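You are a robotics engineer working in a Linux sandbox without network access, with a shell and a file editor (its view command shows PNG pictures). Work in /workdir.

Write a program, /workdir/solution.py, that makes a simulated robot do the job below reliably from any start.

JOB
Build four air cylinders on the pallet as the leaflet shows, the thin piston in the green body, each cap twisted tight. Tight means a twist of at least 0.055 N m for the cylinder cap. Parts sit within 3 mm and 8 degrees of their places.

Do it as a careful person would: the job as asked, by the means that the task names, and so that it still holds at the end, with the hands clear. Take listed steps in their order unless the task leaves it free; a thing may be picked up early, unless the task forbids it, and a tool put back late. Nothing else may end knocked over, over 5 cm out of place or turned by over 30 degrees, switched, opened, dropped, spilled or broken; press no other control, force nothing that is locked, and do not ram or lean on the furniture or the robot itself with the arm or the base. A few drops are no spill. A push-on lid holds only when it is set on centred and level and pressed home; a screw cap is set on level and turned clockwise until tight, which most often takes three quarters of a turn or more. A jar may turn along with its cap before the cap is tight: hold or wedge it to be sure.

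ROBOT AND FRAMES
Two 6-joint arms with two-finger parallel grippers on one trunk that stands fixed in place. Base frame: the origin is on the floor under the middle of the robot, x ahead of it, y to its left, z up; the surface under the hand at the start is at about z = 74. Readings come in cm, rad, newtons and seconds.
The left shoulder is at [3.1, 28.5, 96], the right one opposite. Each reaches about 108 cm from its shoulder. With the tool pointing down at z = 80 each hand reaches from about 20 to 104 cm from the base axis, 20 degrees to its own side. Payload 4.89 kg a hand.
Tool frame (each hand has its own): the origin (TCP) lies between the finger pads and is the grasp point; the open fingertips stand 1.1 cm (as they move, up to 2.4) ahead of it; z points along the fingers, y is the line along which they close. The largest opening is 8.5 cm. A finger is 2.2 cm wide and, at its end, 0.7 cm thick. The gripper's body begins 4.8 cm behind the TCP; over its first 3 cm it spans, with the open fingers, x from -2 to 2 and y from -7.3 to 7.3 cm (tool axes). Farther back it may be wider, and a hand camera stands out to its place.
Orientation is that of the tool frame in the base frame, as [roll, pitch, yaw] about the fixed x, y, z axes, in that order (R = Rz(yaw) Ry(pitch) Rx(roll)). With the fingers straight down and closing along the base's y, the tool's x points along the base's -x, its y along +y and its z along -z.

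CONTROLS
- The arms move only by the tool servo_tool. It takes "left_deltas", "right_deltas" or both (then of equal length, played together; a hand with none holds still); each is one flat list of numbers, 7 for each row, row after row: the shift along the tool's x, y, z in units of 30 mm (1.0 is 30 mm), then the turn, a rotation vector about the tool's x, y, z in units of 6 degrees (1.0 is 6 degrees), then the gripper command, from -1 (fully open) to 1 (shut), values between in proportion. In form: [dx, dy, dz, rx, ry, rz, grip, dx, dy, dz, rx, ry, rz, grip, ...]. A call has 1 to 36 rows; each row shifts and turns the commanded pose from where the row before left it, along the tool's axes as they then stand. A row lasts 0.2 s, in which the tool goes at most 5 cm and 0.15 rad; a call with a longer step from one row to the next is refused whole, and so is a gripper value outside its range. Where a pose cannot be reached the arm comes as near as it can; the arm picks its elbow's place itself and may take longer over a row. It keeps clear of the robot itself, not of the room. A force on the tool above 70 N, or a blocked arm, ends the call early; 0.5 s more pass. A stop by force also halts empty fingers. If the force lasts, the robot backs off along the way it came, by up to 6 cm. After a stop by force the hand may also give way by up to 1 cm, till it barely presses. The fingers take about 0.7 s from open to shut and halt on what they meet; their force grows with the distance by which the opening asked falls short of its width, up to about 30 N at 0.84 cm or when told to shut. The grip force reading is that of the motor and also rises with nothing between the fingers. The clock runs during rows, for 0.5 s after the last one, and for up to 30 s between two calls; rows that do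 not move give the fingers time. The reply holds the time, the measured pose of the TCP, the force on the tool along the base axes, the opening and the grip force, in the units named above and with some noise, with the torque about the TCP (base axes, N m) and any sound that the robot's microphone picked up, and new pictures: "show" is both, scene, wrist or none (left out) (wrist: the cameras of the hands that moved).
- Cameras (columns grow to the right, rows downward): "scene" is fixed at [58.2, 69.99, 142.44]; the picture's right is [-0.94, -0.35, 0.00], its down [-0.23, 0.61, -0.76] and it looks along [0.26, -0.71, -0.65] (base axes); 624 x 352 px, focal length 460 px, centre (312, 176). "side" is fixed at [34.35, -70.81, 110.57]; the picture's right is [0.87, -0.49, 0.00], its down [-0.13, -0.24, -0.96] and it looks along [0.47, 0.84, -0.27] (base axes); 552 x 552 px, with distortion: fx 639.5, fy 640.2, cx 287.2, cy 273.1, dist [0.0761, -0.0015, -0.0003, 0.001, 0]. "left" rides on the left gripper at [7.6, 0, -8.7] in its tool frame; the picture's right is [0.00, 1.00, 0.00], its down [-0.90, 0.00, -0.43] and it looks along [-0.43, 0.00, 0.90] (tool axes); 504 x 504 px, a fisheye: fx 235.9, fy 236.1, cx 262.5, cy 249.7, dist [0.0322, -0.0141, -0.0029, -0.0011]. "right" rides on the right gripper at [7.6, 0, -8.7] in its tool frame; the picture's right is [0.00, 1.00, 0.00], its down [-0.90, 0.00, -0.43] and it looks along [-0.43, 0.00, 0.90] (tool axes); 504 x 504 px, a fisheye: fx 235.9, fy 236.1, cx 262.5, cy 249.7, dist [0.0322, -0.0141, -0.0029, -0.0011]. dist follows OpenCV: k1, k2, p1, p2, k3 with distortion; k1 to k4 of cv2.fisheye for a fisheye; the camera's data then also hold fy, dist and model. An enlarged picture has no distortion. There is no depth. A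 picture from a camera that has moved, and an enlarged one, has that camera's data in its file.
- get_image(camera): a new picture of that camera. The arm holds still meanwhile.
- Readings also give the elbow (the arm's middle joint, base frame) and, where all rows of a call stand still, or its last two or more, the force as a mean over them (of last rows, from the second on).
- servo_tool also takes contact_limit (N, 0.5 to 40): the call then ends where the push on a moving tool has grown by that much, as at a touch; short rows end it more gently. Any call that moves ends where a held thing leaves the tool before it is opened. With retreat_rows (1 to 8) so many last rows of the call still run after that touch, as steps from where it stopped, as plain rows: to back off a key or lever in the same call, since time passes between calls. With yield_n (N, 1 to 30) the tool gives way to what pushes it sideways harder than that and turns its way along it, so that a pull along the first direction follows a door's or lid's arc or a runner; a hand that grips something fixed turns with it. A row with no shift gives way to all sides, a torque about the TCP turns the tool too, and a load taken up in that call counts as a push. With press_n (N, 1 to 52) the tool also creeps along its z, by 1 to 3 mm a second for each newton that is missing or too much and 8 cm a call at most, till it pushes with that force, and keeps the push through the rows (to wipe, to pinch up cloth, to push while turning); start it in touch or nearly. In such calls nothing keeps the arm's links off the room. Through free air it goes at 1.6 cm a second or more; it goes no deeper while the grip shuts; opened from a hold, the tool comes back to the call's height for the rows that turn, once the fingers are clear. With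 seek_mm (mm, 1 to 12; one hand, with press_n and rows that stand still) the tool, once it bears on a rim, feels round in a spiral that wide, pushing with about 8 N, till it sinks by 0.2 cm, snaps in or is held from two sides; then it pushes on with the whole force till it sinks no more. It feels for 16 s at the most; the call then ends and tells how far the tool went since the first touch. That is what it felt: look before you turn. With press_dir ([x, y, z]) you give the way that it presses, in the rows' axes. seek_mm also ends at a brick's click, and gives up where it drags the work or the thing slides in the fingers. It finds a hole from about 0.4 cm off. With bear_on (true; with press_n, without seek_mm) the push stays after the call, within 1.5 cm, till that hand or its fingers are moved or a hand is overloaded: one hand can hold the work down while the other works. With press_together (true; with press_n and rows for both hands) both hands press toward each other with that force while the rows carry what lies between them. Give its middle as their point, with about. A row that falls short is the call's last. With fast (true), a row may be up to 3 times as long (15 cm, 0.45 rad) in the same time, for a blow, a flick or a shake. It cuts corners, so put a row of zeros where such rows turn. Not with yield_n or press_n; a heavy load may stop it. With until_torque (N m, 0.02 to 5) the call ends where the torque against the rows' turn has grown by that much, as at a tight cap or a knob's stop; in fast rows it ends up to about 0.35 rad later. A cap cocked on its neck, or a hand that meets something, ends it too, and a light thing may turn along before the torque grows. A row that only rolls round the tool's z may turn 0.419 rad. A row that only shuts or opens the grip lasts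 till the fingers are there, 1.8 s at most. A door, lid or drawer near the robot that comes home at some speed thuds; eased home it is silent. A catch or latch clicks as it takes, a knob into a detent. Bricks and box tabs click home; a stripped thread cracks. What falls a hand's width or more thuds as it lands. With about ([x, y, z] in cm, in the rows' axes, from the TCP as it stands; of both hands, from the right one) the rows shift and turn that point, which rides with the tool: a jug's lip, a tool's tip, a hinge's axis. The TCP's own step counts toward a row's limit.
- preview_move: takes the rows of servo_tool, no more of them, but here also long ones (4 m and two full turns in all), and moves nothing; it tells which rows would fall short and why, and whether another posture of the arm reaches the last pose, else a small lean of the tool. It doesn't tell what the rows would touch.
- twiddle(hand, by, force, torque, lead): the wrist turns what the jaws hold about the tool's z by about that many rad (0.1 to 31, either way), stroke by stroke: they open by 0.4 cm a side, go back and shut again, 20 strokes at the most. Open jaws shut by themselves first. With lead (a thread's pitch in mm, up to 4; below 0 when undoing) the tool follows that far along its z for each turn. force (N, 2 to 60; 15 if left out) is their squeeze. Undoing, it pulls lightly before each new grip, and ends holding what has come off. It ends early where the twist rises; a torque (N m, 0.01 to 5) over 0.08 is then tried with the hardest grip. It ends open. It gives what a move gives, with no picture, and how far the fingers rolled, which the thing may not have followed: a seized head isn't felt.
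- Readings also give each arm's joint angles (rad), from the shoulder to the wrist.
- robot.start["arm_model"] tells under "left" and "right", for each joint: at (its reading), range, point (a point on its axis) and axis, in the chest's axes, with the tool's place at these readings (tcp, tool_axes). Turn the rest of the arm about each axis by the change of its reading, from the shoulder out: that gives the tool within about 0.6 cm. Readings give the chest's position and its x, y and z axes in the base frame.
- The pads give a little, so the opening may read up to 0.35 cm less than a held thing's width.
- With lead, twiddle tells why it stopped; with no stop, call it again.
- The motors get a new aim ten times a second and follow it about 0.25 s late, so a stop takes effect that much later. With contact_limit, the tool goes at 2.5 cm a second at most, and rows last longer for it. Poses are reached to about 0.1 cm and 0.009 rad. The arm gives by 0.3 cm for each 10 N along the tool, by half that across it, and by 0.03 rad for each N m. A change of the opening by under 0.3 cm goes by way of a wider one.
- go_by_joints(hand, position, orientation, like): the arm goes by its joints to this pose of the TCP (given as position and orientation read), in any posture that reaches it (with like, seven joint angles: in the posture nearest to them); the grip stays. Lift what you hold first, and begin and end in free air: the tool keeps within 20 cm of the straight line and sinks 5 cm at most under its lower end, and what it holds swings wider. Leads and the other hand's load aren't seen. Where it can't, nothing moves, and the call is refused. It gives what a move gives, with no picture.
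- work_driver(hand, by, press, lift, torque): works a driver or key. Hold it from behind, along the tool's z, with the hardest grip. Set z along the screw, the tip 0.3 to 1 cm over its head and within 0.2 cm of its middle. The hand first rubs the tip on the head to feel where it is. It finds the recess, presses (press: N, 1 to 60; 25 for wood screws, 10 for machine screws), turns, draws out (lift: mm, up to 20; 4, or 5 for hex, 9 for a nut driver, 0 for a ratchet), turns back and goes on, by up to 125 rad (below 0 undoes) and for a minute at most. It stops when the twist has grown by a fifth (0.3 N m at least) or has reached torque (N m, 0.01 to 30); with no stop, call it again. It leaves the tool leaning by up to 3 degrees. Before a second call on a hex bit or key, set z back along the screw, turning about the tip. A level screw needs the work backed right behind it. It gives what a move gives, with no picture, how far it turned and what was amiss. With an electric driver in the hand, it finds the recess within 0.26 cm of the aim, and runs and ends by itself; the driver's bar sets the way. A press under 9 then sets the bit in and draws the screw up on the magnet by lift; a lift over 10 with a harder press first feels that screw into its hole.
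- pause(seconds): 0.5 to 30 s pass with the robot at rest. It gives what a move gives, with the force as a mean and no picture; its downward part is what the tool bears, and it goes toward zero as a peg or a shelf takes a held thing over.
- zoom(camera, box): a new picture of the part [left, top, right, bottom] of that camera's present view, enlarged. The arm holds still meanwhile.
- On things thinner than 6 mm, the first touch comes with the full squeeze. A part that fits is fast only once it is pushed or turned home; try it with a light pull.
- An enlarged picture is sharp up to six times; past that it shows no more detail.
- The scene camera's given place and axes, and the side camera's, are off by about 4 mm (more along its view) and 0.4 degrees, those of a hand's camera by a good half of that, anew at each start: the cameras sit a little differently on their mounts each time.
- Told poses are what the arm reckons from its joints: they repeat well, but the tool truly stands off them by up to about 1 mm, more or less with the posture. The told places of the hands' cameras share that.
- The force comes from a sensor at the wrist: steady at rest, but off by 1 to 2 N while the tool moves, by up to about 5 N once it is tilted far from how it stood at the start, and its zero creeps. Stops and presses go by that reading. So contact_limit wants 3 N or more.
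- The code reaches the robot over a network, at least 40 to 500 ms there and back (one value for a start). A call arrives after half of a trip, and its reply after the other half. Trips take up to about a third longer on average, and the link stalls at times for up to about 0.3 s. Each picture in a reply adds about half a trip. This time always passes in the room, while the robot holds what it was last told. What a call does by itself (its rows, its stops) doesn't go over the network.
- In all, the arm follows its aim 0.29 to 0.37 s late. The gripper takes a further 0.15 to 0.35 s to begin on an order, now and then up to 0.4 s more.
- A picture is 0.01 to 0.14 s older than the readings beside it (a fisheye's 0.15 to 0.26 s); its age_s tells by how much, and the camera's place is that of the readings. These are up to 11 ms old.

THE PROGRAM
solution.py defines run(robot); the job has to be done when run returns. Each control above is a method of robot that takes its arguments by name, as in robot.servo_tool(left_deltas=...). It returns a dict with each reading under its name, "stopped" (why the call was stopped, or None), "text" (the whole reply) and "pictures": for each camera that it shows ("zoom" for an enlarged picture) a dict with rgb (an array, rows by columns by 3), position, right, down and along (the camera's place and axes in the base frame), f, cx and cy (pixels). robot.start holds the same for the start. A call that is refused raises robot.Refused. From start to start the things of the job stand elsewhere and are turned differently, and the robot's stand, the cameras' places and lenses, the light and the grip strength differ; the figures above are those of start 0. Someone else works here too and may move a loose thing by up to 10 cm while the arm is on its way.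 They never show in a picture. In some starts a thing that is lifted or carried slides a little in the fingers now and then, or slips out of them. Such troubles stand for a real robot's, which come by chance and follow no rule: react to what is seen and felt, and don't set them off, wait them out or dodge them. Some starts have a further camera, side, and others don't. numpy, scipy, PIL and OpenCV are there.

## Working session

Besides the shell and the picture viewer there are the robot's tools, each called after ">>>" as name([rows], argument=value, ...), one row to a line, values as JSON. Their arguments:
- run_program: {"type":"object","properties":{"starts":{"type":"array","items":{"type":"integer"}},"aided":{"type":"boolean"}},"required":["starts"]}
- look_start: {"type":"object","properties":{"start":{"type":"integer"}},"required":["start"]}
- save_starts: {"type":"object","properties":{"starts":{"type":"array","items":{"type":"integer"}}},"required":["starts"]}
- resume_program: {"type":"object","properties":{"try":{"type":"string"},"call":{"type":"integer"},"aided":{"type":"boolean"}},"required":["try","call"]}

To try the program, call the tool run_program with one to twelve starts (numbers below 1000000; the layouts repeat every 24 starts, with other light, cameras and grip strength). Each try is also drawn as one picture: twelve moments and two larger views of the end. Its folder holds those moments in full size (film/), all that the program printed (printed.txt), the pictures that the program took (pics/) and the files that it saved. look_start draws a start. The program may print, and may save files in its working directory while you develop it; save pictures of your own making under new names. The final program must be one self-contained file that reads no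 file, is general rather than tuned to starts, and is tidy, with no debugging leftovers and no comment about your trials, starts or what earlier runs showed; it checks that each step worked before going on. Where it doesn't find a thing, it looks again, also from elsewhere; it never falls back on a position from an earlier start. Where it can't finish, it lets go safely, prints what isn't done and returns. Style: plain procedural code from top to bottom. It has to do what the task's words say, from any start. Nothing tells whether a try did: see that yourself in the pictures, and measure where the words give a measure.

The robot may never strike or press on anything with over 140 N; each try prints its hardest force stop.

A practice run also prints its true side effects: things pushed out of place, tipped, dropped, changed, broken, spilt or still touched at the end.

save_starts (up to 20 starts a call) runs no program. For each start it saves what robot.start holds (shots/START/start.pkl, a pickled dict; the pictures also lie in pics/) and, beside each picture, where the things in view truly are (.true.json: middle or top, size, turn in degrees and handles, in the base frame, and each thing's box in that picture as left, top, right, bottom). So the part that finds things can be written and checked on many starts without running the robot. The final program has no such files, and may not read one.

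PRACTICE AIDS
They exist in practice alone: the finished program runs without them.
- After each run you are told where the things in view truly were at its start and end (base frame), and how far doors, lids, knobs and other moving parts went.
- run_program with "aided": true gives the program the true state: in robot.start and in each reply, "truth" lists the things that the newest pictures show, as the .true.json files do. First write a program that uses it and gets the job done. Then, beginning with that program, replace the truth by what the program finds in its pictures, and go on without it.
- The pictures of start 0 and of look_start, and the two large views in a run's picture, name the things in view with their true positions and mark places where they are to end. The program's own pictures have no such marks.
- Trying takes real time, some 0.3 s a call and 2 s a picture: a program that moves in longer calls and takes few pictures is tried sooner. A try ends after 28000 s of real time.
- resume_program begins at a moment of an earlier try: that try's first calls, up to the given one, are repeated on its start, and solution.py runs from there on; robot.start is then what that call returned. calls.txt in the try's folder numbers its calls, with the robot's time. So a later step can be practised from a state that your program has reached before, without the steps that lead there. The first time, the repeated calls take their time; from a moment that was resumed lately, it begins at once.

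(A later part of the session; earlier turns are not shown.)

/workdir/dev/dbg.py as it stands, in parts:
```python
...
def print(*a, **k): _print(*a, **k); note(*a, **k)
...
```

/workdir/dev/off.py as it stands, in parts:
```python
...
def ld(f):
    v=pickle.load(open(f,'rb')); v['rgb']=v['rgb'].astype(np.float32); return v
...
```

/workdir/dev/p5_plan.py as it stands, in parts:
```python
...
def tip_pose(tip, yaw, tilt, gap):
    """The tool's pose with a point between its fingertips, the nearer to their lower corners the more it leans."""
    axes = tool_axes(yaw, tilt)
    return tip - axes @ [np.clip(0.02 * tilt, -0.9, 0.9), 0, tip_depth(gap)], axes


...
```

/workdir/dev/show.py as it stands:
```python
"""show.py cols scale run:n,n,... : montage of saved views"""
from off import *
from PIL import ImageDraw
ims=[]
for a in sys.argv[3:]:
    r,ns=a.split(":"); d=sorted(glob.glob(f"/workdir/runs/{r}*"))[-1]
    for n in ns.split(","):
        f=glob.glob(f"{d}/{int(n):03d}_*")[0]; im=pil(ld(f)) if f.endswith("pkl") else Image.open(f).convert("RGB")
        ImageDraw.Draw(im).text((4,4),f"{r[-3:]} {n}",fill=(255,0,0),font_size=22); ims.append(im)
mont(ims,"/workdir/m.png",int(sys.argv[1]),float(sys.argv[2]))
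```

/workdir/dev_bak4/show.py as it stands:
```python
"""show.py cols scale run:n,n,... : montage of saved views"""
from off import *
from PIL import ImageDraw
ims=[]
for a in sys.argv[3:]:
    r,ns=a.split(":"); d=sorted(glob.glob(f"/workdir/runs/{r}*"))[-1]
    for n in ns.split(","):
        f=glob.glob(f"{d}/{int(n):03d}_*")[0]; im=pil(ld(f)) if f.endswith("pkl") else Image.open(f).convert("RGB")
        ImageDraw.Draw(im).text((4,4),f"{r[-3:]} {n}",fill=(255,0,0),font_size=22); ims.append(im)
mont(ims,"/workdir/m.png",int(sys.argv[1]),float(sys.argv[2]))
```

>>> run_program(starts=[228,229,230,231,232,233,234,235,236,237,238,239])

```text
start 228: the program ran to its end; ended at 932 s after 506 calls; force stops 0; side effects: none; picture: runs/039_start228/film.png
truly, at the start (base frame, cm): assembly pallet middle [89.9, -1.7, 76.0], turned 6.0 degrees; wide-bore cylinder body middle [78.4, -11.8, 75.2], turned 2.0 degrees; wide piston middle [70.5, 26.0, 75.0], turned 69.0 degrees; coil spring middle [79.7, 5.1, 74.7], turned 170.0 degrees; narrow-bore cylinder body middle [86.2, 19.4, 75.1], turned -113.0 degrees; thin piston middle [95.1, 27.5, 75.0], turned -5.0 degrees; coil spring middle [86.5, -24.7, 74.7], turned 92.0 degrees; wide-bore cylinder body middle [93.8, 12.7, 75.2], turned 59.0 degrees; wide piston middle [92.1, 21.1, 75.0], turned 147.0 degrees; coil spring middle [76.1, 12.9, 74.7], turned 160.0 degrees; wide-bore cylinder body middle [85.0, 12.2, 75.2], turned 10.0 degrees; wide piston middle [70.5, -8.3, 75.0], turned -50.0 degrees; coil spring middle [69.4, 5.5, 74.7], turned -126.0 degrees; cylinder cap middle [94.4, -29.4, 74.4], turned 146.0 degrees; cylinder cap middle [71.5, -30.9, 74.4], turned -79.0 degrees;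 cylinder cap middle [91.1, -17.1, 74.4], turned -26.0 degrees
truly, at the end (base frame, cm): assembly pallet middle [90.1, -1.7, 76.0], turned 6.0 degrees; wide-bore cylinder body middle [87.4, -7.8, 78.7], turned -30.0 degrees; wide piston middle [92.8, 4.4, 78.8], turned 4.0 degrees; coil spring middle [93.9, -7.2, 78.9], turned 115.0 degrees; narrow-bore cylinder body middle [86.2, 3.7, 78.6], turned -145.0 degrees; thin piston middle [86.2, 3.7, 78.8], turned -102.0 degrees; coil spring middle [87.3, -7.8, 78.9], turned 62.0 degrees; wide-bore cylinder body middle [93.9, -7.1, 78.7], turned 67.0 degrees; wide piston middle [93.9, -7.2, 78.8], turned 113.0 degrees; coil spring middle [92.8, 4.4, 78.9], turned 129.0 degrees; wide-bore cylinder body middle [92.8, 4.4, 78.7], turned -2.0 degrees; wide piston middle [87.3, -7.8, 78.8], turned -75.0 degrees; coil spring middle [86.1, 3.7, 78.9], turned -157.0 degrees; cylinder cap middle [93.9, -7.1, 80.0], turned 139.0 degrees; cylinder cap middle [87.4, -7.8, 80.0], turned -137.0 degrees; cylinder cap middle [86.2, 3.7, 79.7], turned -93.0 degrees
Trouble: the cap did not come tight.
Trouble: the cap did not come tight.
Cylinder 1 (orange body): done.
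Cylinder 2 (silver body): done.
Cylinder 3 (green body): done.
Cylinder 4 (orange body): done.

start 229: the program ran to its end; ended at 697 s after 410 calls; force stops 0; side effects: none; picture: runs/039_start229/film.png
truly, at the start (base frame, cm): assembly pallet middle [79.1, -2.9, 76.0], turned -7.0 degrees; wide-bore cylinder body middle [69.5, 11.9, 75.2], turned 118.0 degrees; wide piston middle [64.3, 3.4, 75.0], turned 88.0 degrees; coil spring middle [59.1, 22.8, 74.7], turned -25.0 degrees; narrow-bore cylinder body middle [81.1, 13.7, 75.1], turned 100.0 degrees; thin piston middle [81.2, -24.6, 75.0], turned 12.0 degrees; coil spring middle [61.8, -13.6, 74.7], turned 74.0 degrees; wide-bore cylinder body middle [61.9, -2.3, 75.2], turned -87.0 degrees; wide piston middle [72.4, 17.7, 75.0], turned 74.0 degrees; coil spring middle [68.4, -21.2, 74.7], turned -7.0 degrees; wide-bore cylinder body middle [81.9, 20.8, 75.2], turned 93.0 degrees; wide piston middle [69.9, 22.3, 75.0], turned 34.0 degrees; coil spring middle [68.0, -0.5, 74.7], turned 64.0 degrees; cylinder cap middle [78.3, -32.6, 74.4], turned -10.0 degrees; cylinder cap middle [64.2, -28.6, 74.4], turned 121.0 degrees; cylinder cap middle [81.4, -16.4, 74.4], turned -23.0 degrees
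truly, at the end (base frame, cm): assembly pallet middle [79.2, -2.8, 76.0], turned -7.0 degrees; wide-bore cylinder body middle [75.1, -8.1, 78.7], turned 88.0 degrees; wide piston middle [81.7, -9.0, 78.8], turned 41.0 degrees; coil spring middle [76.6, 3.2, 78.9], turned -57.0 degrees; narrow-bore cylinder body middle [76.6, 3.2, 78.6], turned 73.0 degrees; thin piston middle [76.6, 3.2, 78.8], turned -32.0 degrees; coil spring middle [75.1, -8.1, 78.9], turned 47.0 degrees; wide-bore cylinder body middle [81.7, -9.0, 78.7], turned -118.0 degrees; wide piston middle [75.1, -8.1, 78.8], turned 42.0 degrees; coil spring middle [81.8, -9.0, 78.9], turned -42.0 degrees; wide-bore cylinder body middle [83.1, 2.4, 78.7], turned 62.0 degrees; wide piston middle [83.1, 2.5, 78.8], turned 6.0 degrees; coil spring middle [83.1, 2.4, 78.9], turned 30.0 degrees; cylinder cap middle [81.7, -9.0, 80.0], turned 38.0 degrees; cylinder cap middle [75.1, -8.1, 80.0], turned 65.0 degrees; cylinder cap middle [83.1, 2.4, 80.0], turned -144.0 degrees
Cylinder 1 (orange body): done.
Cylinder 2 (silver body): done.
Cylinder 3 (green body): done.
Cylinder 4 (orange body): done.

start 230: the program ran to its end; ended at 801 s after 450 calls; force stops 0; side effects: none; picture: runs/039_start230/film.png
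truly, at the start (base frame, cm): assembly pallet middle [91.1, 2.7, 76.0], turned -3.0 degrees; wide-bore cylinder body middle [75.0, 24.5, 75.2], turned -179.0 degrees; wide piston middle [95.6, 23.0, 75.0], turned -104.0 degrees; coil spring middle [87.2, -28.9, 74.7], turned -178.0 degrees; narrow-bore cylinder body middle [89.4, 20.2, 75.1], turned -115.0 degrees; thin piston middle [81.0, 13.0, 75.0], turned 148.0 degrees; coil spring middle [78.7, -11.1, 74.7], turned -98.0 degrees; wide-bore cylinder body middle [84.2, 30.8, 75.2], turned -36.0 degrees; wide piston middle [78.8, 2.4, 75.0], turned -1.0 degrees; coil spring middle [69.2, -23.4, 74.7], turned -114.0 degrees; wide-bore cylinder body middle [95.4, 29.3, 75.2], turned 53.0 degrees; wide piston middle [73.4, 2.5, 75.0], turned -8.0 degrees; coil spring middle [84.0, -9.9, 74.7], turned -67.0 degrees; cylinder cap middle [71.7, 8.6, 74.4], turned -177.0 degrees; cylinder cap middle [84.2, -20.2, 74.4], turned 52.0 degrees; cylinder cap middle [73.9, -9.9, 74.4], turned -9.0 degrees
truly, at the end (base frame, cm): assembly pallet middle [91.3, 2.7, 76.0], turned -3.0 degrees; wide-bore cylinder body middle [87.7, -2.9, 78.7], turned 125.0 degrees; wide piston middle [94.8, 8.3, 78.8], turned -153.0 degrees; coil spring middle [94.3, -3.3, 78.9], turned -100.0 degrees; narrow-bore cylinder body middle [88.2, 8.6, 78.6], turned -145.0 degrees; thin piston middle [88.2, 8.6, 78.8], turned 113.0 degrees; coil spring middle [94.9, 8.3, 78.9], turned -75.0 degrees; wide-bore cylinder body middle [94.3, -3.2, 78.7], turned -153.0 degrees; wide piston middle [87.8, -3.0, 78.8], turned -32.0 degrees; coil spring middle [87.7, -3.0, 78.9], turned -147.0 degrees; wide-bore cylinder body middle [94.9, 8.3, 78.7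], turned 17.0 degrees; wide piston middle [94.3, -3.2, 78.8], turned -34.0 degrees; coil spring middle [88.3, 8.6, 78.9], turned -109.0 degrees; cylinder cap middle [88.2, 8.6, 79.7], turned 126.0 degrees; cylinder cap middle [87.7, -2.9, 80.0], turned 10.0 degrees; cylinder cap middle [94.9, 8.3, 80.0], turned -82.0 degrees
Trouble: the spring is not where it was.
Cylinder 1 (orange body): done.
Cylinder 2 (silver body): done.
Cylinder 3 (green body): done.
Cylinder 4 (orange body): done.

start 231: the program ran to its end; ended at 729 s after 409 calls; force stops 0; side effects: none; picture: runs/039_start231/film.png
truly, at the start (base frame, cm): assembly pallet middle [85.3, 9.4, 76.0], turned -10.0 degrees; wide-bore cylinder body middle [69.0, 5.1, 75.2], turned -59.0 degrees; wide piston middle [84.7, 34.6, 75.0], turned 100.0 degrees; coil spring middle [66.2, 10.9, 74.7], turned 87.0 degrees; narrow-bore cylinder body middle [79.2, 31.2, 75.1], turned -127.0 degrees; thin piston middle [69.8, 18.3, 75.0], turned 36.0 degrees; coil spring middle [81.3, -12.6, 74.7], turned -8.0 degrees; wide-bore cylinder body middle [68.3, 28.2, 75.2], turned 105.0 degrees; wide piston middle [71.7, 22.4, 75.0], turned 57.0 degrees; coil spring middle [79.3, 23.3, 74.7], turned 48.0 degrees; wide-bore cylinder body middle [86.2, 28.3, 75.2], turned -11.0 degrees; wide piston middle [72.3, 35.5, 75.0], turned 48.0 degrees; coil spring middle [87.0, -10.7, 74.7], turned 123.0 degrees; cylinder cap middle [70.2, -6.9, 74.4], turned 29.0 degrees; cylinder cap middle [80.6, -5.5, 74.4], turned -143.0 degrees; cylinder cap middle [80.4, -21.9, 74.4], turned 101.0 degrees
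truly, at the end (base frame, cm): assembly pallet middle [85.4, 9.5, 76.0], turned -11.0 degrees; wide-bore cylinder body middle [81.1, 4.3, 78.7], turned -90.0 degrees; wide piston middle [81.1, 4.3, 78.8], turned 83.0 degrees; coil spring middle [89.7, 14.5, 78.9], turned 53.0 degrees; narrow-bore cylinder body middle [83.1, 15.7, 78.6], turned -158.0 degrees; thin piston middle [83.1, 15.7, 78.8], turned -34.0 degrees; coil spring middle [87.5, 3.0, 78.9], turned -26.0 degrees; wide-bore cylinder body middle [87.6, 3.1, 78.7], turned 74.0 degrees; wide piston middle [87.5, 3.1, 78.8], turned 31.0 degrees; coil spring middle [83.1, 15.7, 78.9], turned 29.0 degrees; wide-bore cylinder body middle [89.6, 14.5, 78.7], turned -42.0 degrees; wide piston middle [89.7, 14.6, 78.8], turned 41.0 degrees; coil spring middle [81.0, 4.2, 78.9], turned 92.0 degrees; cylinder cap middle [89.6, 14.5, 80.0], turned -27.0 degrees; cylinder cap middle [83.1, 15.7, 79.7], turned 145.0 degrees; cylinder cap middle [87.6, 3.1, 80.0], turned 154.0 degrees
Cylinder 1 (orange body): done.
Cylinder 2 (silver body): done.
Cylinder 3 (green body): done.
Cylinder 4 (orange body): done.

start 232: the program ran to its end; ended at 741 s after 413 calls; force stops 0; side effects: none; picture: runs/039_start232/film.png
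truly, at the start (base frame, cm): assembly pallet middle [89.0, 4.4, 76.0], turned -10.0 degrees; wide-bore cylinder body middle [76.5, 12.2, 75.2], turned 4.0 degrees; wide piston middle [79.8, 20.5, 75.0], turned 75.0 degrees; coil spring middle [82.7, -9.3, 74.7], turned -96.0 degrees; narrow-bore cylinder body middle [88.9, 31.6, 75.1], turned -12.0 degrees; thin piston middle [71.9, -10.0, 75.0], turned -126.0 degrees; coil spring middle [79.2, -8.7, 74.7], turned -133.0 degrees; wide-bore cylinder body middle [80.9, 25.8, 75.2], turned 18.0 degrees; wide piston middle [73.4, 19.8, 75.0], turned -141.0 degrees; coil spring middle [70.5, 4.4, 74.7], turned -162.0 degrees; wide-bore cylinder body middle [92.5, 24.4, 75.2], turned 127.0 degrees; wide piston middle [85.1, 17.8, 75.0], turned 90.0 degrees; coil spring middle [80.7, -21.6, 74.7], turned -75.0 degrees; cylinder cap middle [77.1, 3.7, 74.4], turned -98.0 degrees; cylinder cap middle [90.3, -17.4, 74.4], turned 173.0 degrees; cylinder cap middle [99.5, -24.9, 74.4], turned -165.0 degrees
truly, at the end (base frame, cm): assembly pallet middle [89.1, 4.4, 76.0], turned -11.0 degrees; wide-bore cylinder body middle [84.8, -0.7, 78.7], turned -28.0 degrees; wide piston middle [93.3, 9.5, 78.8], turned 41.0 degrees; coil spring middle [84.9, -0.7, 78.9], turned -131.0 degrees; narrow-bore cylinder body middle [86.8, 10.7, 78.6], turned -99.0 degrees; thin piston middle [86.8, 10.7, 78.8], turned -141.0 degrees; coil spring middle [93.3, 9.5, 78.9], turned -161.0 degrees; wide-bore cylinder body middle [91.3, -1.9, 78.7], turned -49.0 degrees; wide piston middle [84.8, -0.7, 78.8], turned -175.0 degrees; coil spring middle [86.8, 10.6, 78.9], turned 159.0 degrees; wide-bore cylinder body middle [93.3, 9.5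, 78.7], turned 75.0 degrees; wide piston middle [91.3, -1.9, 78.8], turned 101.0 degrees; coil spring middle [91.2, -1.8, 78.9], turned -89.0 degrees; cylinder cap middle [86.8, 10.7, 79.7], turned -156.0 degrees; cylinder cap middle [84.8, -0.7, 80.0], turned 115.0 degrees; cylinder cap middle [91.3, -1.9, 80.0], turned 148.0 degrees
Cylinder 1 (orange body): done.
Cylinder 2 (silver body): done.
Cylinder 3 (green body): done.
Cylinder 4 (orange body): done.

start 233: the program ran to its end; ended at 776 s after 410 calls; force stops 0; side effects: none; picture: runs/039_start233/film.png
truly, at the start (base frame, cm): assembly pallet middle [88.5, 13.0, 76.0], turned 0.0 degrees; wide-bore cylinder body middle [77.9, 37.3, 75.2], turned -65.0 degrees; wide piston middle [76.3, 16.7, 75.0], turned -100.0 degrees; coil spring middle [85.9, 32.8, 74.7], turned 58.0 degrees; narrow-bore cylinder body middle [103.4, 41.7, 75.1], turned 54.0 degrees; thin piston middle [77.0, 9.6, 75.0], turned 4.0 degrees; coil spring middle [74.2, 28.1, 74.7], turned 90.0 degrees; wide-bore cylinder body middle [88.7, 27.4, 75.2], turned 69.0 degrees; wide piston middle [70.2, 24.4, 75.0], turned -113.0 degrees; coil spring middle [75.9, -6.0, 74.7], turned 171.0 degrees; wide-bore cylinder body middle [79.6, 27.4, 75.2], turned -83.0 degrees; wide piston middle [75.1, 4.9, 75.0], turned 105.0 degrees; coil spring middle [73.6, -12.2, 74.7], turned 133.0 degrees; cylinder cap middle [76.7, -0.8, 74.4], turned -114.0 degrees; cylinder cap middle [80.4, -11.3, 74.4], turned -5.0 degrees; cylinder cap middle [84.9, -4.4, 74.4], turned -57.0 degrees
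truly, at the end (base frame, cm): assembly pallet middle [88.6, 13.0, 76.0], turned 0.0 degrees; wide-bore cylinder body middle [91.9, 18.7, 78.7], turned -96.0 degrees; wide piston middle [85.2, 7.2, 78.8], turned -139.0 degrees; coil spring middle [85.4, 18.8, 78.9], turned 26.0 degrees; narrow-bore cylinder body middle [85.3, 18.7, 78.6], turned 3.0 degrees; thin piston middle [85.3, 18.7, 78.8], turned -30.0 degrees; coil spring middle [91.9, 18.7, 78.9], turned 58.0 degrees; wide-bore cylinder body middle [91.9, 7.2, 78.7], turned 78.0 degrees; wide piston middle [91.9, 18.7, 78.8], turned -139.0 degrees; coil spring middle [85.2, 7.3, 78.9], turned 89.0 degrees; wide-bore cylinder body middle [85.2, 7.2, 78.7], turned -113.0 degrees; wide piston middle [91.8, 7.3, 78.8], turned 65.0 degrees; coil spring middle [91.9, 7.4, 78.9], turned 100.0 degrees; cylinder cap middle [85.3, 18.7, 79.7], turned -171.0 degrees; cylinder cap middle [91.9, 7.2, 80.0], turned -37.0 degrees; cylinder cap middle [91.9, 18.7, 80.0], turned -114.0 degrees
Cylinder 1 (orange body): done.
Cylinder 2 (silver body): done.
Cylinder 3 (green body): done.
Cylinder 4 (orange body): done.

start 234: the program ran to its end; ended at 1832 s after 622 calls; force stops 0; side effects: none; picture: runs/039_start234/film.png
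truly, at the start (base frame, cm): assembly pallet middle [88.0, 1.8, 76.0], turned 4.0 degrees; wide-bore cylinder body middle [107.2, 20.6, 75.2], turned 70.0 degrees; wide piston middle [78.1, 10.0, 75.0], turned 125.0 degrees; coil spring middle [92.1, -32.3, 74.7], turned -10.0 degrees; narrow-bore cylinder body middle [73.3, 25.0, 75.1], turned -159.0 degrees; thin piston middle [86.0, -11.8, 75.0], turned 43.0 degrees; coil spring middle [83.7, 22.0, 74.7], turned -88.0 degrees; wide-bore cylinder body middle [88.7, 19.0, 75.2], turned -166.0 degrees; wide piston middle [73.6, 4.1, 75.0], turned 109.0 degrees; coil spring middle [90.1, -15.9, 74.7], turned -91.0 degrees; wide-bore cylinder body middle [82.3, 17.1, 75.2], turned -173.0 degrees; wide piston middle [69.5, 7.8, 75.0], turned 139.0 degrees; coil spring middle [71.3, -20.2, 74.7], turned 50.0 degrees; cylinder cap middle [88.2, -21.6, 74.4], turned -170.0 degrees; cylinder cap middle [81.7, -21.7, 74.4], turned -2.0 degrees; cylinder cap middle [76.3, -28.7, 74.4], turned -125.0 degrees
truly, at the end (base frame, cm): assembly pallet middle [88.1, 1.8, 76.0], turned 4.0 degrees; wide-bore cylinder body middle [107.2, 20.6, 75.2], turned 70.0 degrees; wide piston middle [90.9, 7.8, 78.8], turned 92.0 degrees; coil spring middle [92.1, -32.3, 74.7], turned -10.0 degrees; narrow-bore cylinder body middle [84.3, 7.3, 78.6], turned -170.0 degrees; thin piston middle [84.4, 7.3, 78.8], turned 10.0 degrees; coil spring middle [90.9, 7.9, 78.9], turned -116.0 degrees; wide-bore cylinder body middle [91.8, -3.8, 78.7], turned 118.0 degrees; wide piston middle [73.6, 4.1, 75.0], turned 109.0 degrees; coil spring middle [84.4, 7.4, 78.9], turned -113.0 degrees; wide-bore cylinder body middle [90.9, 7.8, 78.7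], turned 160.0 degrees; wide piston middle [91.8, -3.7, 78.8], turned 113.0 degrees; coil spring middle [91.8, -3.8, 78.9], turned 50.0 degrees; cylinder cap middle [84.3, 7.3, 79.7], turned 149.0 degrees; cylinder cap middle [91.8, -3.8, 80.0], turned -34.0 degrees; cylinder cap middle [76.3, -28.7, 74.4], turned -125.0 degrees
Trouble: the orange body is not where it was.
Trouble: the fingertip did not come down on the orange body.
Trouble: the fingertip did not come down on the orange body.
Trouble: the fingertip did not come down on the orange body.
Trouble: the fingertip did not come down on the orange body.
Trouble: the fingertip did not come down on the orange body.
Trouble: the fingertip did not come down on the orange body.
Trouble: the fingertip did not come down on the orange body.
Trouble: the fingertip did not come down on the orange body.
Trouble: the fingers missed the cap.
Cylinder 1 (orange body): done.
Cylinder 2 (silver body): done.
Cylinder 3 (green body): done.
Cylinder 4 (orange body): not done: orange body, wide piston, spring, cap, tightening.

start 235: the program ran to its end; ended at 770 s after 426 calls; force stops 0; side effects: none; picture: runs/039_start235/film.png
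truly, at the start (base frame, cm): assembly pallet middle [89.8, 10.5, 76.0], turned -8.0 degrees; wide-bore cylinder body middle [72.0, -4.4, 75.2], turned -50.0 degrees; wide piston middle [74.8, 19.2, 75.0], turned -149.0 degrees; coil spring middle [74.6, -19.3, 74.7], turned -172.0 degrees; narrow-bore cylinder body middle [81.7, 37.5, 75.1], turned 112.0 degrees; thin piston middle [90.6, -9.6, 75.0], turned -180.0 degrees; coil spring middle [79.3, 18.0, 74.7], turned 148.0 degrees; wide-bore cylinder body middle [94.0, 25.0, 75.2], turned -122.0 degrees; wide piston middle [81.7, 27.3, 75.0], turned -159.0 degrees; coil spring middle [95.8, -5.3, 74.7], turned 17.0 degrees; wide-bore cylinder body middle [67.9, 23.7, 75.2], turned 116.0 degrees; wide piston middle [78.0, -3.7, 75.0], turned 169.0 degrees; coil spring middle [80.4, -21.3, 74.7], turned -81.0 degrees; cylinder cap middle [80.1, -12.3, 74.4], turned 69.0 degrees; cylinder cap middle [77.8, 8.3, 74.4], turned 92.0 degrees; cylinder cap middle [86.8, -16.3, 74.4], turned 13.0 degrees
truly, at the end (base frame, cm): assembly pallet middle [89.9, 10.5, 76.0], turned -8.0 degrees; wide-bore cylinder body middle [85.7, 5.3, 78.7], turned -82.0 degrees; wide piston middle [85.7, 5.2, 78.8], turned -176.0 degrees; coil spring middle [85.6, 5.2, 78.9], turned 175.0 degrees; narrow-bore cylinder body middle [87.4, 16.6, 78.6], turned 27.0 degrees; thin piston middle [87.4, 16.6, 78.8], turned 177.0 degrees; coil spring middle [87.4, 16.6, 78.9], turned 114.0 degrees; wide-bore cylinder body middle [92.3, 4.3, 78.7], turned -143.0 degrees; wide piston middle [94.0, 15.7, 78.8], turned 176.0 degrees; coil spring middle [94.1, 15.8, 78.9], turned -18.0 degrees; wide-bore cylinder body middle [94.0, 15.7,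 78.7], turned 85.0 degrees; wide piston middle [92.4, 4.3, 78.8], turned 152.0 degrees; coil spring middle [92.3, 4.3, 78.9], turned -4.0 degrees; cylinder cap middle [94.0, 15.7, 80.0], turned 12.0 degrees; cylinder cap middle [87.4, 16.6, 79.7], turned 36.0 degrees; cylinder cap middle [85.7, 5.3, 80.0], turned -14.0 degrees
Cylinder 1 (orange body): done.
Cylinder 2 (silver body): done.
Cylinder 3 (green body): done.
Cylinder 4 (orange body): done.

start 236: the program ran to its end; ended at 843 s after 420 calls; force stops 0; side effects: none; picture: runs/039_start236/film.png
truly, at the start (base frame, cm): assembly pallet middle [90.6, 2.5, 76.0], turned -2.0 degrees; wide-bore cylinder body middle [86.1, -20.2, 75.2], turned -116.0 degrees; wide piston middle [72.9, 2.1, 75.0], turned -7.0 degrees; coil spring middle [75.2, -25.1, 74.7], turned -90.0 degrees; narrow-bore cylinder body middle [94.8, 23.2, 75.1], turned 17.0 degrees; thin piston middle [89.2, 25.7, 75.0], turned 34.0 degrees; coil spring middle [88.7, -13.1, 74.7], turned 109.0 degrees; wide-bore cylinder body middle [72.6, -7.1, 75.2], turned 104.0 degrees; wide piston middle [72.7, 21.4, 75.0], turned 107.0 degrees; coil spring middle [67.2, -12.6, 74.7], turned 100.0 degrees; wide-bore cylinder body middle [78.3, 19.3, 75.2], turned 179.0 degrees; wide piston middle [81.2, 26.3, 75.0], turned -4.0 degrees; coil spring middle [92.1, -21.4, 74.7], turned -4.0 degrees; cylinder cap middle [75.3, -17.3, 74.4], turned 141.0 degrees; cylinder cap middle [73.6, 11.9, 74.4], turned 40.0 degrees; cylinder cap middle [81.9, -10.3, 74.4], turned 6.0 degrees
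truly, at the end (base frame, cm): assembly pallet middle [90.8, 2.5, 76.0], turned -3.0 degrees; wide-bore cylinder body middle [87.2, -3.1, 78.7], turned -146.0 degrees; wide piston middle [93.9, -3.4, 78.8], turned -21.0 degrees; coil spring middle [94.0, -3.5, 78.9], turned -112.0 degrees; narrow-bore cylinder body middle [87.7, 8.4, 78.6], turned -13.0 degrees; thin piston middle [87.7, 8.3, 78.8], turned 5.0 degrees; coil spring middle [94.2, 8.1, 78.9], turned 96.0 degrees; wide-bore cylinder body middle [93.9, -3.4, 78.7], turned 78.0 degrees; wide piston middle [87.2, -3.2, 78.8], turned 78.0 degrees; coil spring middle [87.7, 8.3, 78.9], turned 70.0 degrees; wide-bore cylinder body middle [94.3, 8.1, 78.7], turned 149.0 degrees; wide piston middle [94.4, 8.0, 78.8], turned -31.0 degrees; coil spring middle [87.1, -3.3, 78.9], turned -48.0 degrees; cylinder cap middle [87.2, -3.1, 80.0], turned 84.0 degrees; cylinder cap middle [87.7, 8.4, 79.7], turned -16.0 degrees; cylinder cap middle [94.3, 8.1, 80.0], turned -56.0 degrees
Cylinder 1 (orange body): done.
Cylinder 2 (silver body): done.
Cylinder 3 (green body): done.
Cylinder 4 (orange body): done.

start 237: the program ran to its end; ended at 786 s after 426 calls; force stops 0; side effects: none; picture: runs/039_start237/film.png
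truly, at the start (base frame, cm): assembly pallet middle [90.1, 13.1, 76.0], turned 4.0 degrees; wide-bore cylinder body middle [77.1, 30.7, 75.2], turned 81.0 degrees; wide piston middle [71.5, 41.6, 75.0], turned -8.0 degrees; coil spring middle [79.0, 35.8, 74.7], turned 158.0 degrees; narrow-bore cylinder body middle [90.6, 35.0, 75.1], turned -92.0 degrees; thin piston middle [95.4, 35.7, 75.0], turned -126.0 degrees; coil spring middle [83.3, -6.0, 74.7], turned 33.0 degrees; wide-bore cylinder body middle [78.8, 4.0, 75.2], turned 23.0 degrees; wide piston middle [84.9, 29.9, 75.0], turned 101.0 degrees; coil spring middle [75.5, 20.8, 74.7], turned 55.0 degrees; wide-bore cylinder body middle [68.8, 31.5, 75.2], turned -166.0 degrees; wide piston middle [94.9, -4.0, 75.0], turned 54.0 degrees; coil spring middle [79.3, 11.7, 74.7], turned -139.0 degrees; cylinder cap middle [72.6, 14.0, 74.4], turned -41.0 degrees; cylinder cap middle [71.2, -18.1, 74.4], turned -44.0 degrees; cylinder cap middle [92.8, -15.3, 74.4], turned -17.0 degrees
truly, at the end (base frame, cm): assembly pallet middle [90.2, 13.0, 76.0], turned 4.0 degrees; wide-bore cylinder body middle [87.3, 7.0, 78.7], turned 39.0 degrees; wide piston middle [92.9, 19.0, 78.8], turned -96.0 degrees; narrow-bore cylinder body middle [86.5, 18.5, 78.6], turned -118.0 degrees; thin piston middle [86.5, 18.5, 78.8], turned -159.0 degrees; coil spring middle [87.3, 7.0, 78.9], turned 2.0 degrees; wide-bore cylinder body middle [93.8, 7.5, 78.7], turned -8.0 degrees; wide piston middle [93.9, 7.6, 78.8], turned 76.0 degrees; coil spring middle [86.5, 18.5, 78.9], turned 24.0 degrees; wide-bore cylinder body middle [93.0, 19.0, 78.7], turned 164.0 degrees; wide piston middle [87.2, 7.0, 78.8], turned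 4.0 degrees; coil spring middle [93.9, 7.6, 78.9], turned -172.0 degrees; cylinder cap middle [93.0, 19.0, 80.0], turned -97.0 degrees; cylinder cap middle [87.3, 7.0, 80.0], turned -101.0 degrees; cylinder cap middle [93.8, 7.5, 80.0], turned -95.0 degrees; cylinder cap middle [86.5, 18.5, 79.7], turned -103.0 degrees
Cylinder 1 (orange body): done.
Cylinder 2 (silver body): done.
Cylinder 3 (green body): done.
Cylinder 4 (orange body): done.

start 238: the program ran to its end; ended at 937 s after 444 calls; force stops 0; side effects: none; picture: runs/039_start238/film.png
truly, at the start (base frame, cm): assembly pallet middle [85.9, 2.6, 76.0], turned -3.0 degrees; wide-bore cylinder body middle [72.5, 23.8, 75.2], turned 70.0 degrees; wide piston middle [91.5, 22.1, 75.0], turned 137.0 degrees; coil spring middle [67.4, 28.1, 74.7], turned 88.0 degrees; narrow-bore cylinder body middle [66.7, 16.1, 75.1], turned -2.0 degrees; thin piston middle [87.5, 15.0, 75.0], turned -48.0 degrees; coil spring middle [90.9, -27.2, 74.7], turned -155.0 degrees; wide-bore cylinder body middle [80.5, 16.9, 75.2], turned -114.0 degrees; wide piston middle [68.9, 8.7, 75.0], turned 99.0 degrees; coil spring middle [75.0, 3.6, 74.7], turned -76.0 degrees; wide-bore cylinder body middle [81.6, 29.1, 75.2], turned 97.0 degrees; wide piston middle [89.6, -11.8, 75.0], turned -20.0 degrees; coil spring middle [71.3, 0.4, 74.7], turned -112.0 degrees; cylinder cap middle [80.3, -24.5, 74.4], turned 178.0 degrees; cylinder cap middle [69.8, -5.4, 74.4], turned -93.0 degrees; cylinder cap middle [84.3, -17.3, 74.4], turned -155.0 degrees
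truly, at the end (base frame, cm): assembly pallet middle [86.0, 2.6, 76.0], turned -4.0 degrees; wide-bore cylinder body middle [82.3, -3.0, 78.7], turned 38.0 degrees; wide piston middle [89.6, 8.1, 78.8], turned 114.0 degrees; coil spring middle [83.1, 8.5, 78.9], turned 55.0 degrees; narrow-bore cylinder body middle [83.0, 8.5, 78.6], turned -33.0 degrees; thin piston middle [83.1, 8.5, 78.8], turned -139.0 degrees; coil spring middle [88.8, -3.3, 78.9], turned 164.0 degrees; wide-bore cylinder body middle [88.9, -3.3, 78.7], turned -126.0 degrees; wide piston middle [82.3, -3.0, 78.8], turned 81.0 degrees; coil spring middle [89.7, 8.1, 78.9], turned -109.0 degrees; wide-bore cylinder body middle [89.6, 8.1, 78.7], turned 66.0 degrees; wide piston middle [88.8, -3.3, 78.8], turned -67.0 degrees; coil spring middle [82.4, -2.9, 78.9], turned -139.0 degrees; cylinder cap middle [88.9, -3.3, 80.0], turned -146.0 degrees; cylinder cap middle [83.0, 8.5, 79.7], turned -150.0 degrees; cylinder cap middle [89.6, 8.1, 80.0], turned 174.0 degrees
Trouble: the wide piston is not where it was.
Cylinder 1 (orange body): done.
Cylinder 2 (silver body): done.
Cylinder 3 (green body): done.
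Cylinder 4 (orange body): done.

start 239: the program ran to its end; ended at 776 s after 413 calls; force stops 0; side effects: none; picture: runs/039_start239/film.png
truly, at the start (base frame, cm): assembly pallet middle [87.7, 1.4, 76.0], turned 90.0 degrees; wide-bore cylinder body middle [70.9, -1.5, 75.2], turned -56.0 degrees; wide piston middle [91.6, 23.4, 75.0], turned -14.0 degrees; coil spring middle [78.3, 10.1, 74.7], turned 158.0 degrees; narrow-bore cylinder body middle [85.1, 13.8, 75.1], turned 114.0 degrees; thin piston middle [74.8, 5.2, 75.0], turned -43.0 degrees; coil spring middle [68.2, -8.0, 74.7], turned 153.0 degrees; wide-bore cylinder body middle [78.1, 26.6, 75.2], turned 136.0 degrees; wide piston middle [74.1, -8.0, 75.0], turned -29.0 degrees; coil spring middle [83.5, -15.0, 74.7], turned 3.0 degrees; wide-bore cylinder body middle [97.8, 25.1, 75.2], turned 166.0 degrees; wide piston middle [73.7, -24.4, 75.0], turned 9.0 degrees; coil spring middle [88.8, -18.1, 74.7], turned -172.0 degrees; cylinder cap middle [89.5, -12.6, 74.4], turned -43.0 degrees; cylinder cap middle [72.9, -19.1, 74.4], turned -152.0 degrees; cylinder cap middle [92.3, -25.1, 74.4], turned 112.0 degrees
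truly, at the end (base frame, cm): assembly pallet middle [87.8, 1.4, 76.0], turned 90.0 degrees; wide-bore cylinder body middle [93.5, -1.9, 78.7], turned -49.0 degrees; wide piston middle [93.5, 4.8, 78.8], turned -67.0 degrees; coil spring middle [93.6, 4.7, 78.9], turned 164.0 degrees; narrow-bore cylinder body middle [82.0, -1.9, 78.6], turned 63.0 degrees; thin piston middle [82.0, -1.9, 78.8], turned -67.0 degrees; coil spring middle [82.0, 4.7, 78.9], turned 114.0 degrees; wide-bore cylinder body middle [93.5, 4.7, 78.7], turned 60.0 degrees; wide piston middle [82.0, 4.8, 78.8], turned -67.0 degrees; coil spring middle [93.5, -1.9, 78.9], turned -1.0 degrees; wide-bore cylinder body middle [82.0, 4.7, 78.7], turned 130.0 degrees; wide piston middle [93.4, -1.9, 78.8], turned -33.0 degrees; coil spring middle [82.0, -2.0, 78.9], turned 161.0 degrees; cylinder cap middle [93.5, 4.7, 80.0], turned -70.0 degrees; cylinder cap middle [82.0, 4.7, 80.0], turned 101.0 degrees; cylinder cap middle [93.5, -1.9, 80.0], turned 99.0 degrees
Cylinder 1 (orange body): done.
Cylinder 2 (silver body): done.
Cylinder 3 (green body): done.
Cylinder 4 (orange body): done.
```

```bash
cd /workdir; grep -n -E "DRAG|drag|Trouble|travel|glide" runs/039_start234/log.txt | cut -c1-200; grep -A2 DRAG runs/039_start234/log.txt | head -8 | cut -c1-200; grep -B8 -A12 "missed the cap" runs/039_start234/log.txt | cut -c1-180
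```

```text
8:Trouble: the orange body is not where it was.
42:DRAG orange body [107.2  20.6  74. ] room 0.0 left gap 2.7 [ 0.583  0.272 -0.766] [-0.423  0.906 -0.   ] [-6. -0. -0.] t 294.7
44:  drag touch False [-0.004 -0.268 -0.035] [-1.2  0.2  2.1]
45:Trouble: the fingertip did not come down on the orange body.
52:DRAG orange body [107.2  20.6  73.9] room -0.1 left gap 2.7 [ 0.583  0.272 -0.766] [-0.423  0.906 -0.   ] [-6. -0. -0.] t 390.4
54:  drag touch False [ 0.074 -0.304  0.005] [-0.9  0.5  1.3]
55:Trouble: the fingertip did not come down on the orange body.
62:DRAG orange body [107.3  20.7  73.8] room -0.1 left gap 2.9 [ 0.558  0.26  -0.788] [-0.423  0.906 -0.   ] [-5.526 -2.337 -0.   ] t 500.3
64:  drag touch False [ 0.077 -0.194 -0.159] [-1.   0.4  1.8]
65:Trouble: the fingertip did not come down on the orange body.
72:DRAG orange body [107.3  20.6  73.7] room -0.1 left gap 2.7 [ 0.583  0.272 -0.766] [-0.423  0.906 -0.   ] [-6. -0. -0.] t 612.4
74:  drag touch False [ 0.059 -0.229  0.005] [-0.9  0.7  1.3]
75:Trouble: the fingertip did not come down on the orange body.
82:DRAG orange body [107.2  20.6  73.9] room -0.0 left gap 2.7 [ 0.583  0.272 -0.766] [-0.423  0.906 -0.   ] [-6. -0. -0.] t 723.7
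84:  drag touch False [ 0.032 -0.359  0.015] [-1.5  0.5  1.3]
85:Trouble: the fingertip did not come down on the orange body.
92:DRAG orange body [107.2  20.6  73.8] room -0.1 left gap 2.7 [ 0.583  0.272 -0.766] [-0.423  0.906 -0.   ] [-6. -0. -0.] t 835.0
94:  drag touch False [ 0.033 -0.31   0.095] [-1.   0.8  0.6]
95:Trouble: the fingertip did not come down on the orange body.
102:DRAG orange body [107.3  20.6  73.8] room -0.1 left gap 2.7 [ 0.583  0.272 -0.766] [-0.423  0.906 -0.   ] [-6. -0. -0.] t 944.9
104:  drag touch False [ 0.061 -0.29   0.035] [-1.   0.9  0.9]
105:Trouble: the fingertip did not come down on the orange body.
112:DRAG orange body [107.3  20.7  73.8] room -0.1 left gap 2.9 [ 0.558  0.26  -0.788] [-0.423  0.906 -0.   ] [-5.526 -2.337 -0.   ] t 1056.2
114:  drag touch False [ 0.086 -0.144 -0.209] [-0.8  1.3  0.8]
115:Trouble: the fingertip did not come down on the orange body.
185:Trouble: the fingers missed the cap.
DRAG orange body [107.2  20.6  74. ] room 0.0 left gap 2.7 [ 0.583  0.272 -0.766] [-0.423  0.906 -0.   ] [-6. -0. -0.] t 294.7
#37   see orange body [107.153  20.664  73.914] 0.86
  drag touch False [-0.004 -0.268 -0.035] [-1.2  0.2  2.1]
--
DRAG orange body [107.2  20.6  73.9] room -0.1 left gap 2.7 [ 0.583  0.272 -0.766] [-0.423  0.906 -0.   ] [-6. -0. -0.] t 390.4
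#50   see orange body [107.196  20.671  73.886] 0.80
  drag touch False [ 0.074 -0.304  0.005] [-0.9  0.5  1.3]
--
  miss [0.036 0.031 0.029]  miss [-0.014 -0.029 -0.031]  miss [-0.004 -0.009 -0.011]
  sunk [ 0.016  0.031 -0.771] [0.1 0.7 2.7]
#170   seated [-0.034  0.007  0.039] [0.1 0.1] 0.80
  top 0.70
ADD cap [ 78.1 -15. ] -> [90.8  7.9] room 1.5 left tilt 5.0 yaws 0 10 via None t 1460.5
#171   see cap [ 77.999 -14.777  73.951] 0.78
#172   see cap [ 77.994 -14.794  73.991] 0.80
  gap 3.04 4.0 0.2
Trouble: the fingers missed the cap.
#173 t 1485.3 [ 77.91 -14.73  77.1 ]
overview (38, 14, -10, -32) 0
pallet [87.899  1.868 78.04 ] 0.90
parts oran(107,21) cap(82,-22) cap(88,-22) cap(76,-29) wide(74,4) spri(92,-32)
#182 #183 #184   ribs 0.018EXAMINE cap [ 78.1 -15.2  74. ] [ 78.1  -15.25  74.41] [-0.01  0.06  1.  ] 0.85
ADD cap [ 78.1 -15.3] -> [90.7  7.9] room 1.5 left tilt 5.0 yaws -5 10 via None t 1548.3
#185   see cap [ 78.043 -15.161  73.955] 0.81
#186   see cap [ 78.054 -15.173  73.993] 0.80
  gap 3.93 4.0 22.2
#187   held [-0.039 -0.01  -0.036] [-0.1  0.1] 0.66 gap 3.93  mouth [ 0.03  -0.003 -0.004] 0.87
#188   held [ 0.023  0.008 -0.022] [-0.4 -0.1] 0.71 gap 3.93  mouth [ 0.004 -0.004 -0.006] 0.71
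  miss [-0.013 -0.003  0.018]
```

```bash
cd /workdir && grep -E "^hover|zero|bear (18|33|46)|twists|Trouble" runs/039_start228/log.txt | cut -c1-170 | sed 's/  */ /g'; grep -h twists runs/039_start2{29,30,31,32,33,35,36,37,38,39}/log.txt | sed 's/  */ /g'
```

```text
hover [92.6 4.3 80.4] 1.5 15 left 15
 zero [-0.833 -0.133 1.4 0.014] touch [ 0.011 0.05 -0.074]
 bear 18 0 [93.08 4.44 82.82] [-6.4 2. 17.1 -0.052] 2.4
 bear 33 0 [93.2 4.65 82.83] [-6.6 5.1 32.9 0.034] 1.6
 bear 46 0 [93.33 4.54 82.72] [-5.9 1.6 44.7 -0.005] 2.4
 bear 46 25 [93.36 4.32 82.72] [-3.8 3.9 44.8 0.111] 2.4
 bear 46 8.75 [93.34 4.23 82.71] [-3.2 2.7 46.3 0.178] 2.4
 bear 46 8.75 [93.37 4.11 82.69] [-2.5 3.5 46.9 0.122] 2.4
 twists [-0.066 0.02 -0.018 0.097 0.164 0.109]
hover [86.2 3.7 80.1] 1.5 30 left 0
 zero [-0.133 -0.2 0.367 0. ] touch [-0.025 0.028 -0.081]
 bear 18 0 [86.13 3.7 82.38] [-3.3 1.4 17.1 0.01] 2.32
 bear 33 0 [86.12 3.68 82.34] [-4.2 0.8 31.6 0.009] 2.4
 bear 46 0 [86.15 3.66 82.31] [-5.6 0.5 45.5 -0.013] 2.32
 bear 46 25 [86.13 3.73 82.29] [-3.6 1.4 46.1 0.121] 2.48
 bear 46 8.75 [86.15 3.7 82.29] [-4.2 1.2 45.6 0.1] 2.48
 bear 46 8.75 [86.14 3.71 82.29] [-1.7 0.8 45.6 0.12] 2.48
 twists [ 0.01 0.009 -0.013 0.121 0.1 0.12 ]
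hover [93.9 -7.2 80.4] 1.5 45 right 15
 zero [ 0.633 -0.367 0.8 0.02 ] touch [-0.04 0.038 0.056]
 bear 18 0 [94.25 -6.75 82.96] [-2.9 -2.9 16.3 -0.037] 2.28
 bear 33 0 [94.32 -6.71 82.92] [-5.7 -3.8 32. -0.019] 2.36
 bear 46 0 [94.35 -6.71 82.9 ] [-6.9 -4.6 44. 0.013] 2.4
 bear 46 25 [94.48 -6.85 82.9 ] [-5. -2.5 45.5 0.162] 2.4
 bear 46 8.75 [94.45 -6.94 82.9 ] [-5.7 0.5 44.9 0.116] 2.4
 bear 46 8.75 [94.42 -7. 82.91] [-2.7 0.1 47.2 0.065] 2.4
 twists [-0.057 -0.039 -0.008 0.142 0.096 0.045]
hover [87.4 -7.7 80.4] 1.5 30 right 0
 zero [ 1.333 -0.433 0.167 -0.02 ] touch [-0.032 -0.022 0.059]
 bear 18 0 [87.41 -7.79 82.76] [-2.5 -1.8 17. -0.04] 2.36
 bear 33 0 [87.41 -7.77 82.68] [-2.7 -1.8 32. -0.019] 2.6
 bear 46 0 [87.4 -7.76 82.25] [-8.6 -2.1 47.4 -0.048] 3.52
 twists [-0.02 0. -0.028]
Trouble: the cap did not come tight.
hover [87.2 -7.9 80.4] 1.5 30 right 0
 zero [ 1.2 -0.4 0.667 -0.017] touch [-0.07 0.023 0.059]
 bear 18 0 [87.3 -7.74 82.76] [-1.1 -1.4 17.4 0.001] 2.36
 bear 33 0 [87.4 -7.73 82.67] [-1.6 -1.8 31.4 -0. ] 2.48
 bear 46 0 [87.46 -7.9 82.29] [-2.2 -5.9 37.2 -0. ] 2.84
 twists [0.018 0.017 0.017]
Trouble: the cap did not come tight.
hover [87.2 -7.9 80.4] 1.5 30 right 0
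 zero [ 1.033 -0.233 1. -0.003] touch [ 0.026 -0.014 0.059]
 bear 18 0 [87.41 -7.74 82.76] [-0.1 -0.8 17.3 -0.01] 2.28
 bear 33 0 [87.45 -7.71 82.74] [-2.3 -1.8 32.6 -0.011] 2.36
 bear 46 0 [87.45 -7.72 82.72] [-2.3 -0.7 45.4 -0.01] 2.44
 bear 46 25 [87.46 -7.74 82.71] [ 0. -2.7 45.8 0.008] 2.32
 bear 46 8.75 [87.5 -7.78 82.7 ] [-0.4 -1.6 45.5 0.068] 2.32
 bear 46 8.75 [87.48 -7.81 82.7 ] [-0.2 -1.7 45.3 0.068] 2.32
 twists [-0.007 -0.008 -0.007 0.011 0.071 0.071]
 twists [ 0. -0. 0.01 0.122 0.139 0.05 ]
 twists [ 0.006 -0.003 -0.01 0.129 0.137 0.107]
 twists [0.018 0.012 0.026 0.242 0.206 0.108]
 twists [0.003 0.003 0.001 0.132 0.114 0.144]
 twists [0.027 0.018 0.017 0.118 0.177 0.105]
 twists [ 0.005 0.007 -0. 0.108 0.096 0.11 ]
 twists [-0.024 -0.035 -0.023 0.088 0.12 0.104]
 twists [-0.042 -0.057 -0.022 0.173 0.15 0.213]
 twists [-0.01 -0.001 -0.002 0.117 0.128 0.131]
 twists [0.002 0.001 0.003 0.143 0.126 0.196]
 twists [ 0.006 -0.012 -0.011 0.131 0.139 0.148]
 twists [-0.011 -0.006 -0.007 0.183 0.164 0.175]
 twists [ 0.018 0.007 -0.005 0.127 0.047 0.098]
 twists [ 0.013 -0.015 -0.03 0.104 0.044 0.064]
 twists [-0.005 -0.005 0.005 0.118 0.115 0.116]
 twists [0.016 0.005 0.01 0.156 0.172 0.128]
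 twists [-0.003 -0.015 0.015 0.107 0.138 0.096]
 twists [-0.031 -0.012 -0.031 0.101 0.111 0.131]
 twists [-0.016 -0.016 -0.006 0.125 0.124 0.125]
 twists [-0.014 0.034 -0.031 0.152 0.105 0.093]
 twists [ 0.006 0.004 -0.007 0.095 0.097 0.077]
 twists [-0. 0.021 0.009 0.153 0.057 0.131]
 twists [-0.024 -0.023 -0.014 0.107 0.107 0.128]
 twists [-0.002 -0.008 -0.005 0.023 0.084 0.109]
 twists [-0.017 -0.006 0.012 0.133 0.122 0.155]
 twists [-0.004 0.009 -0.01 0.191 0.139 0.22 ]
 twists [ 0.005 -0.02 0.007 0.081 0.122 0.103]
 twists [ 0.019 -0.013 0.02 0.216 0.211 0.179]
 twists [-0.01 0.037 -0.063 0.151 0.115 0.095]
 twists [0.01 0.039 0.019 0.051 0.081 0.161 0.132]
 twists [-0.01 0.02 0.017 0.213 0.157 0.191]
 twists [-0.007 0.013 0.022 0.142 0.123 0.144]
 twists [-0.005 -0.017 -0.01 0.114 0.093 0.126]
 twists [ 0.004 -0.012 0.017 0.119 0.198 0.125]
 twists [-0.009 -0.01 -0.008 0.133 0.103 0.113]
 twists [-0.017 -0.012 0.007 0.091 0.071 0.103]
 twists [-0.008 -0.018 -0.006 0.188 0.143 0.178]
 twists [-0.001 -0.014 -0.013 0.147 0.077 0.097]
 twists [ 0.009 -0.008 0.008 0.087 0.11 0.112]
 twists [ 0. 0.001 -0.021 -0.007 0.032 0.022 0.062 0.083]
```

```bash
cd /workdir && grep -B12 "twists \[ 0.     0.001 -0.021" runs/039_start2*/log.txt | cut -c1-150 | sed 's/  */ /g'; grep -E "^ADD .* body" runs/039_start239/log.txt | cut -c1-120; awk '$2>1470 && $2<1490' runs/039_start234/calls.txt; tail -8 runs/039_start228/calls.txt; ls runs/039_start228/*done.pkl | tail -1; cd dev; python3 - <<'EOF'
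from off import *
for n in (171,172):
    v=ld(glob.glob(f"/workdir/runs/039_start234/{n}_*")[0]); print(v["meta"]["pose"][0], v["meta"]["time"], v["gap"])
print(tip_pose(np.array([77.99,-14.79,74.42]),0,5,4)[0])
EOF
python3 show.py 4 0.7 039_start234:171,172,173,182
```

```text
runs/039_start239/log.txt-#94 seated [0.042 0.047 0.105] [0.2 0.1] 0.80
runs/039_start239/log.txt-hover [82.1 -1.9 80.1] 1.5 30 right 0
runs/039_start239/log.txt-#95 seated [ 0.044 -0.036 0.111] [-0.1 0.3] 0.78
runs/039_start239/log.txt- zero [0.567 0.3 0.467 0.017] touch [ 0.035 -0.052 0.089]
runs/039_start239/log.txt- bear 18 0 [82.2 -2.03 82.55] [-3.1 -2.3 18.1 0.017] 2.36
runs/039_start239/log.txt- bear 33 0 [82.21 -2. 82.52] [-3. -2.5 31.9 0.018] 2.39
runs/039_start239/log.txt- bear 46 0 [82.23 -2.02 82.48] [-3.6 -2.5 46.6 -0.003] 2.52
runs/039_start239/log.txt- bear 46 25 [82.17 -1.98 82.49] [-3.4 -0.3 45.5 0.01] 2.2
runs/039_start239/log.txt- bear 46 8.75 [82.16 -2.01 82.48] [-3.8 0.2 46.6 0.049] 2.2
runs/039_start239/log.txt- bear 46 8.75 [82.13 -2.01 82.47] [-2. -0.4 45.7 0.04] 2.2
runs/039_start239/log.txt- bear 46 8.75 [82.13 -2. 82.46] [-2.3 0.6 46.1 0.08] 2.2
runs/039_start239/log.txt- bear 46 8.75 [82.11 -2.06 82.45] [ 0.2 -1.2 46.1 0.101] 2.2
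runs/039_start239/log.txt: twists [ 0. 0.001 -0.021 -0.007 0.032 0.022 0.062 0.083]
ADD silver body [78.  26.4] -> [93.4  4.6] room 1.5 left tilt 12.5 yaws 35 -10 via None t 44.8
ADD orange body [97.6 25.1] -> [81.9  4.5] room 1.5 left tilt 7.5 yaws 5 0 via None t 96.6
ADD orange body [71.1 -1.7] -> [93.5 -2. ] room 1.5 right tilt 17.5 yaws 0 40 via None t 129.8
ADD green body [85.  13.8] -> [82.  -2.1] room 1.5 left tilt 0.0 yaws 0 -30 via None t 169.7
476 1476.5 s servo_tool
477 1477.0 s zoom
478 1479.7 s servo_tool
479 1480.2 s zoom
480 1482.9 s servo_tool
481 1485.3 s servo_tool
482 1485.8 s get_image
483 1488.9 s servo_tool
499 920.1 s servo_tool
500 921.7 s servo_tool
501 923.2 s servo_tool
502 924.8 s servo_tool
503 926.5 s servo_tool
504 926.7 s zoom
505 926.9 s get_image
506 931.8 s servo_tool
runs/039_start228/120_done.pkl
[ 77.99 -14.88  80.16] 1476.5 5.21
[ 77.9  -14.75  78.09] 1479.7 5.21
[ 77.893 -14.79   76.67 ]
```

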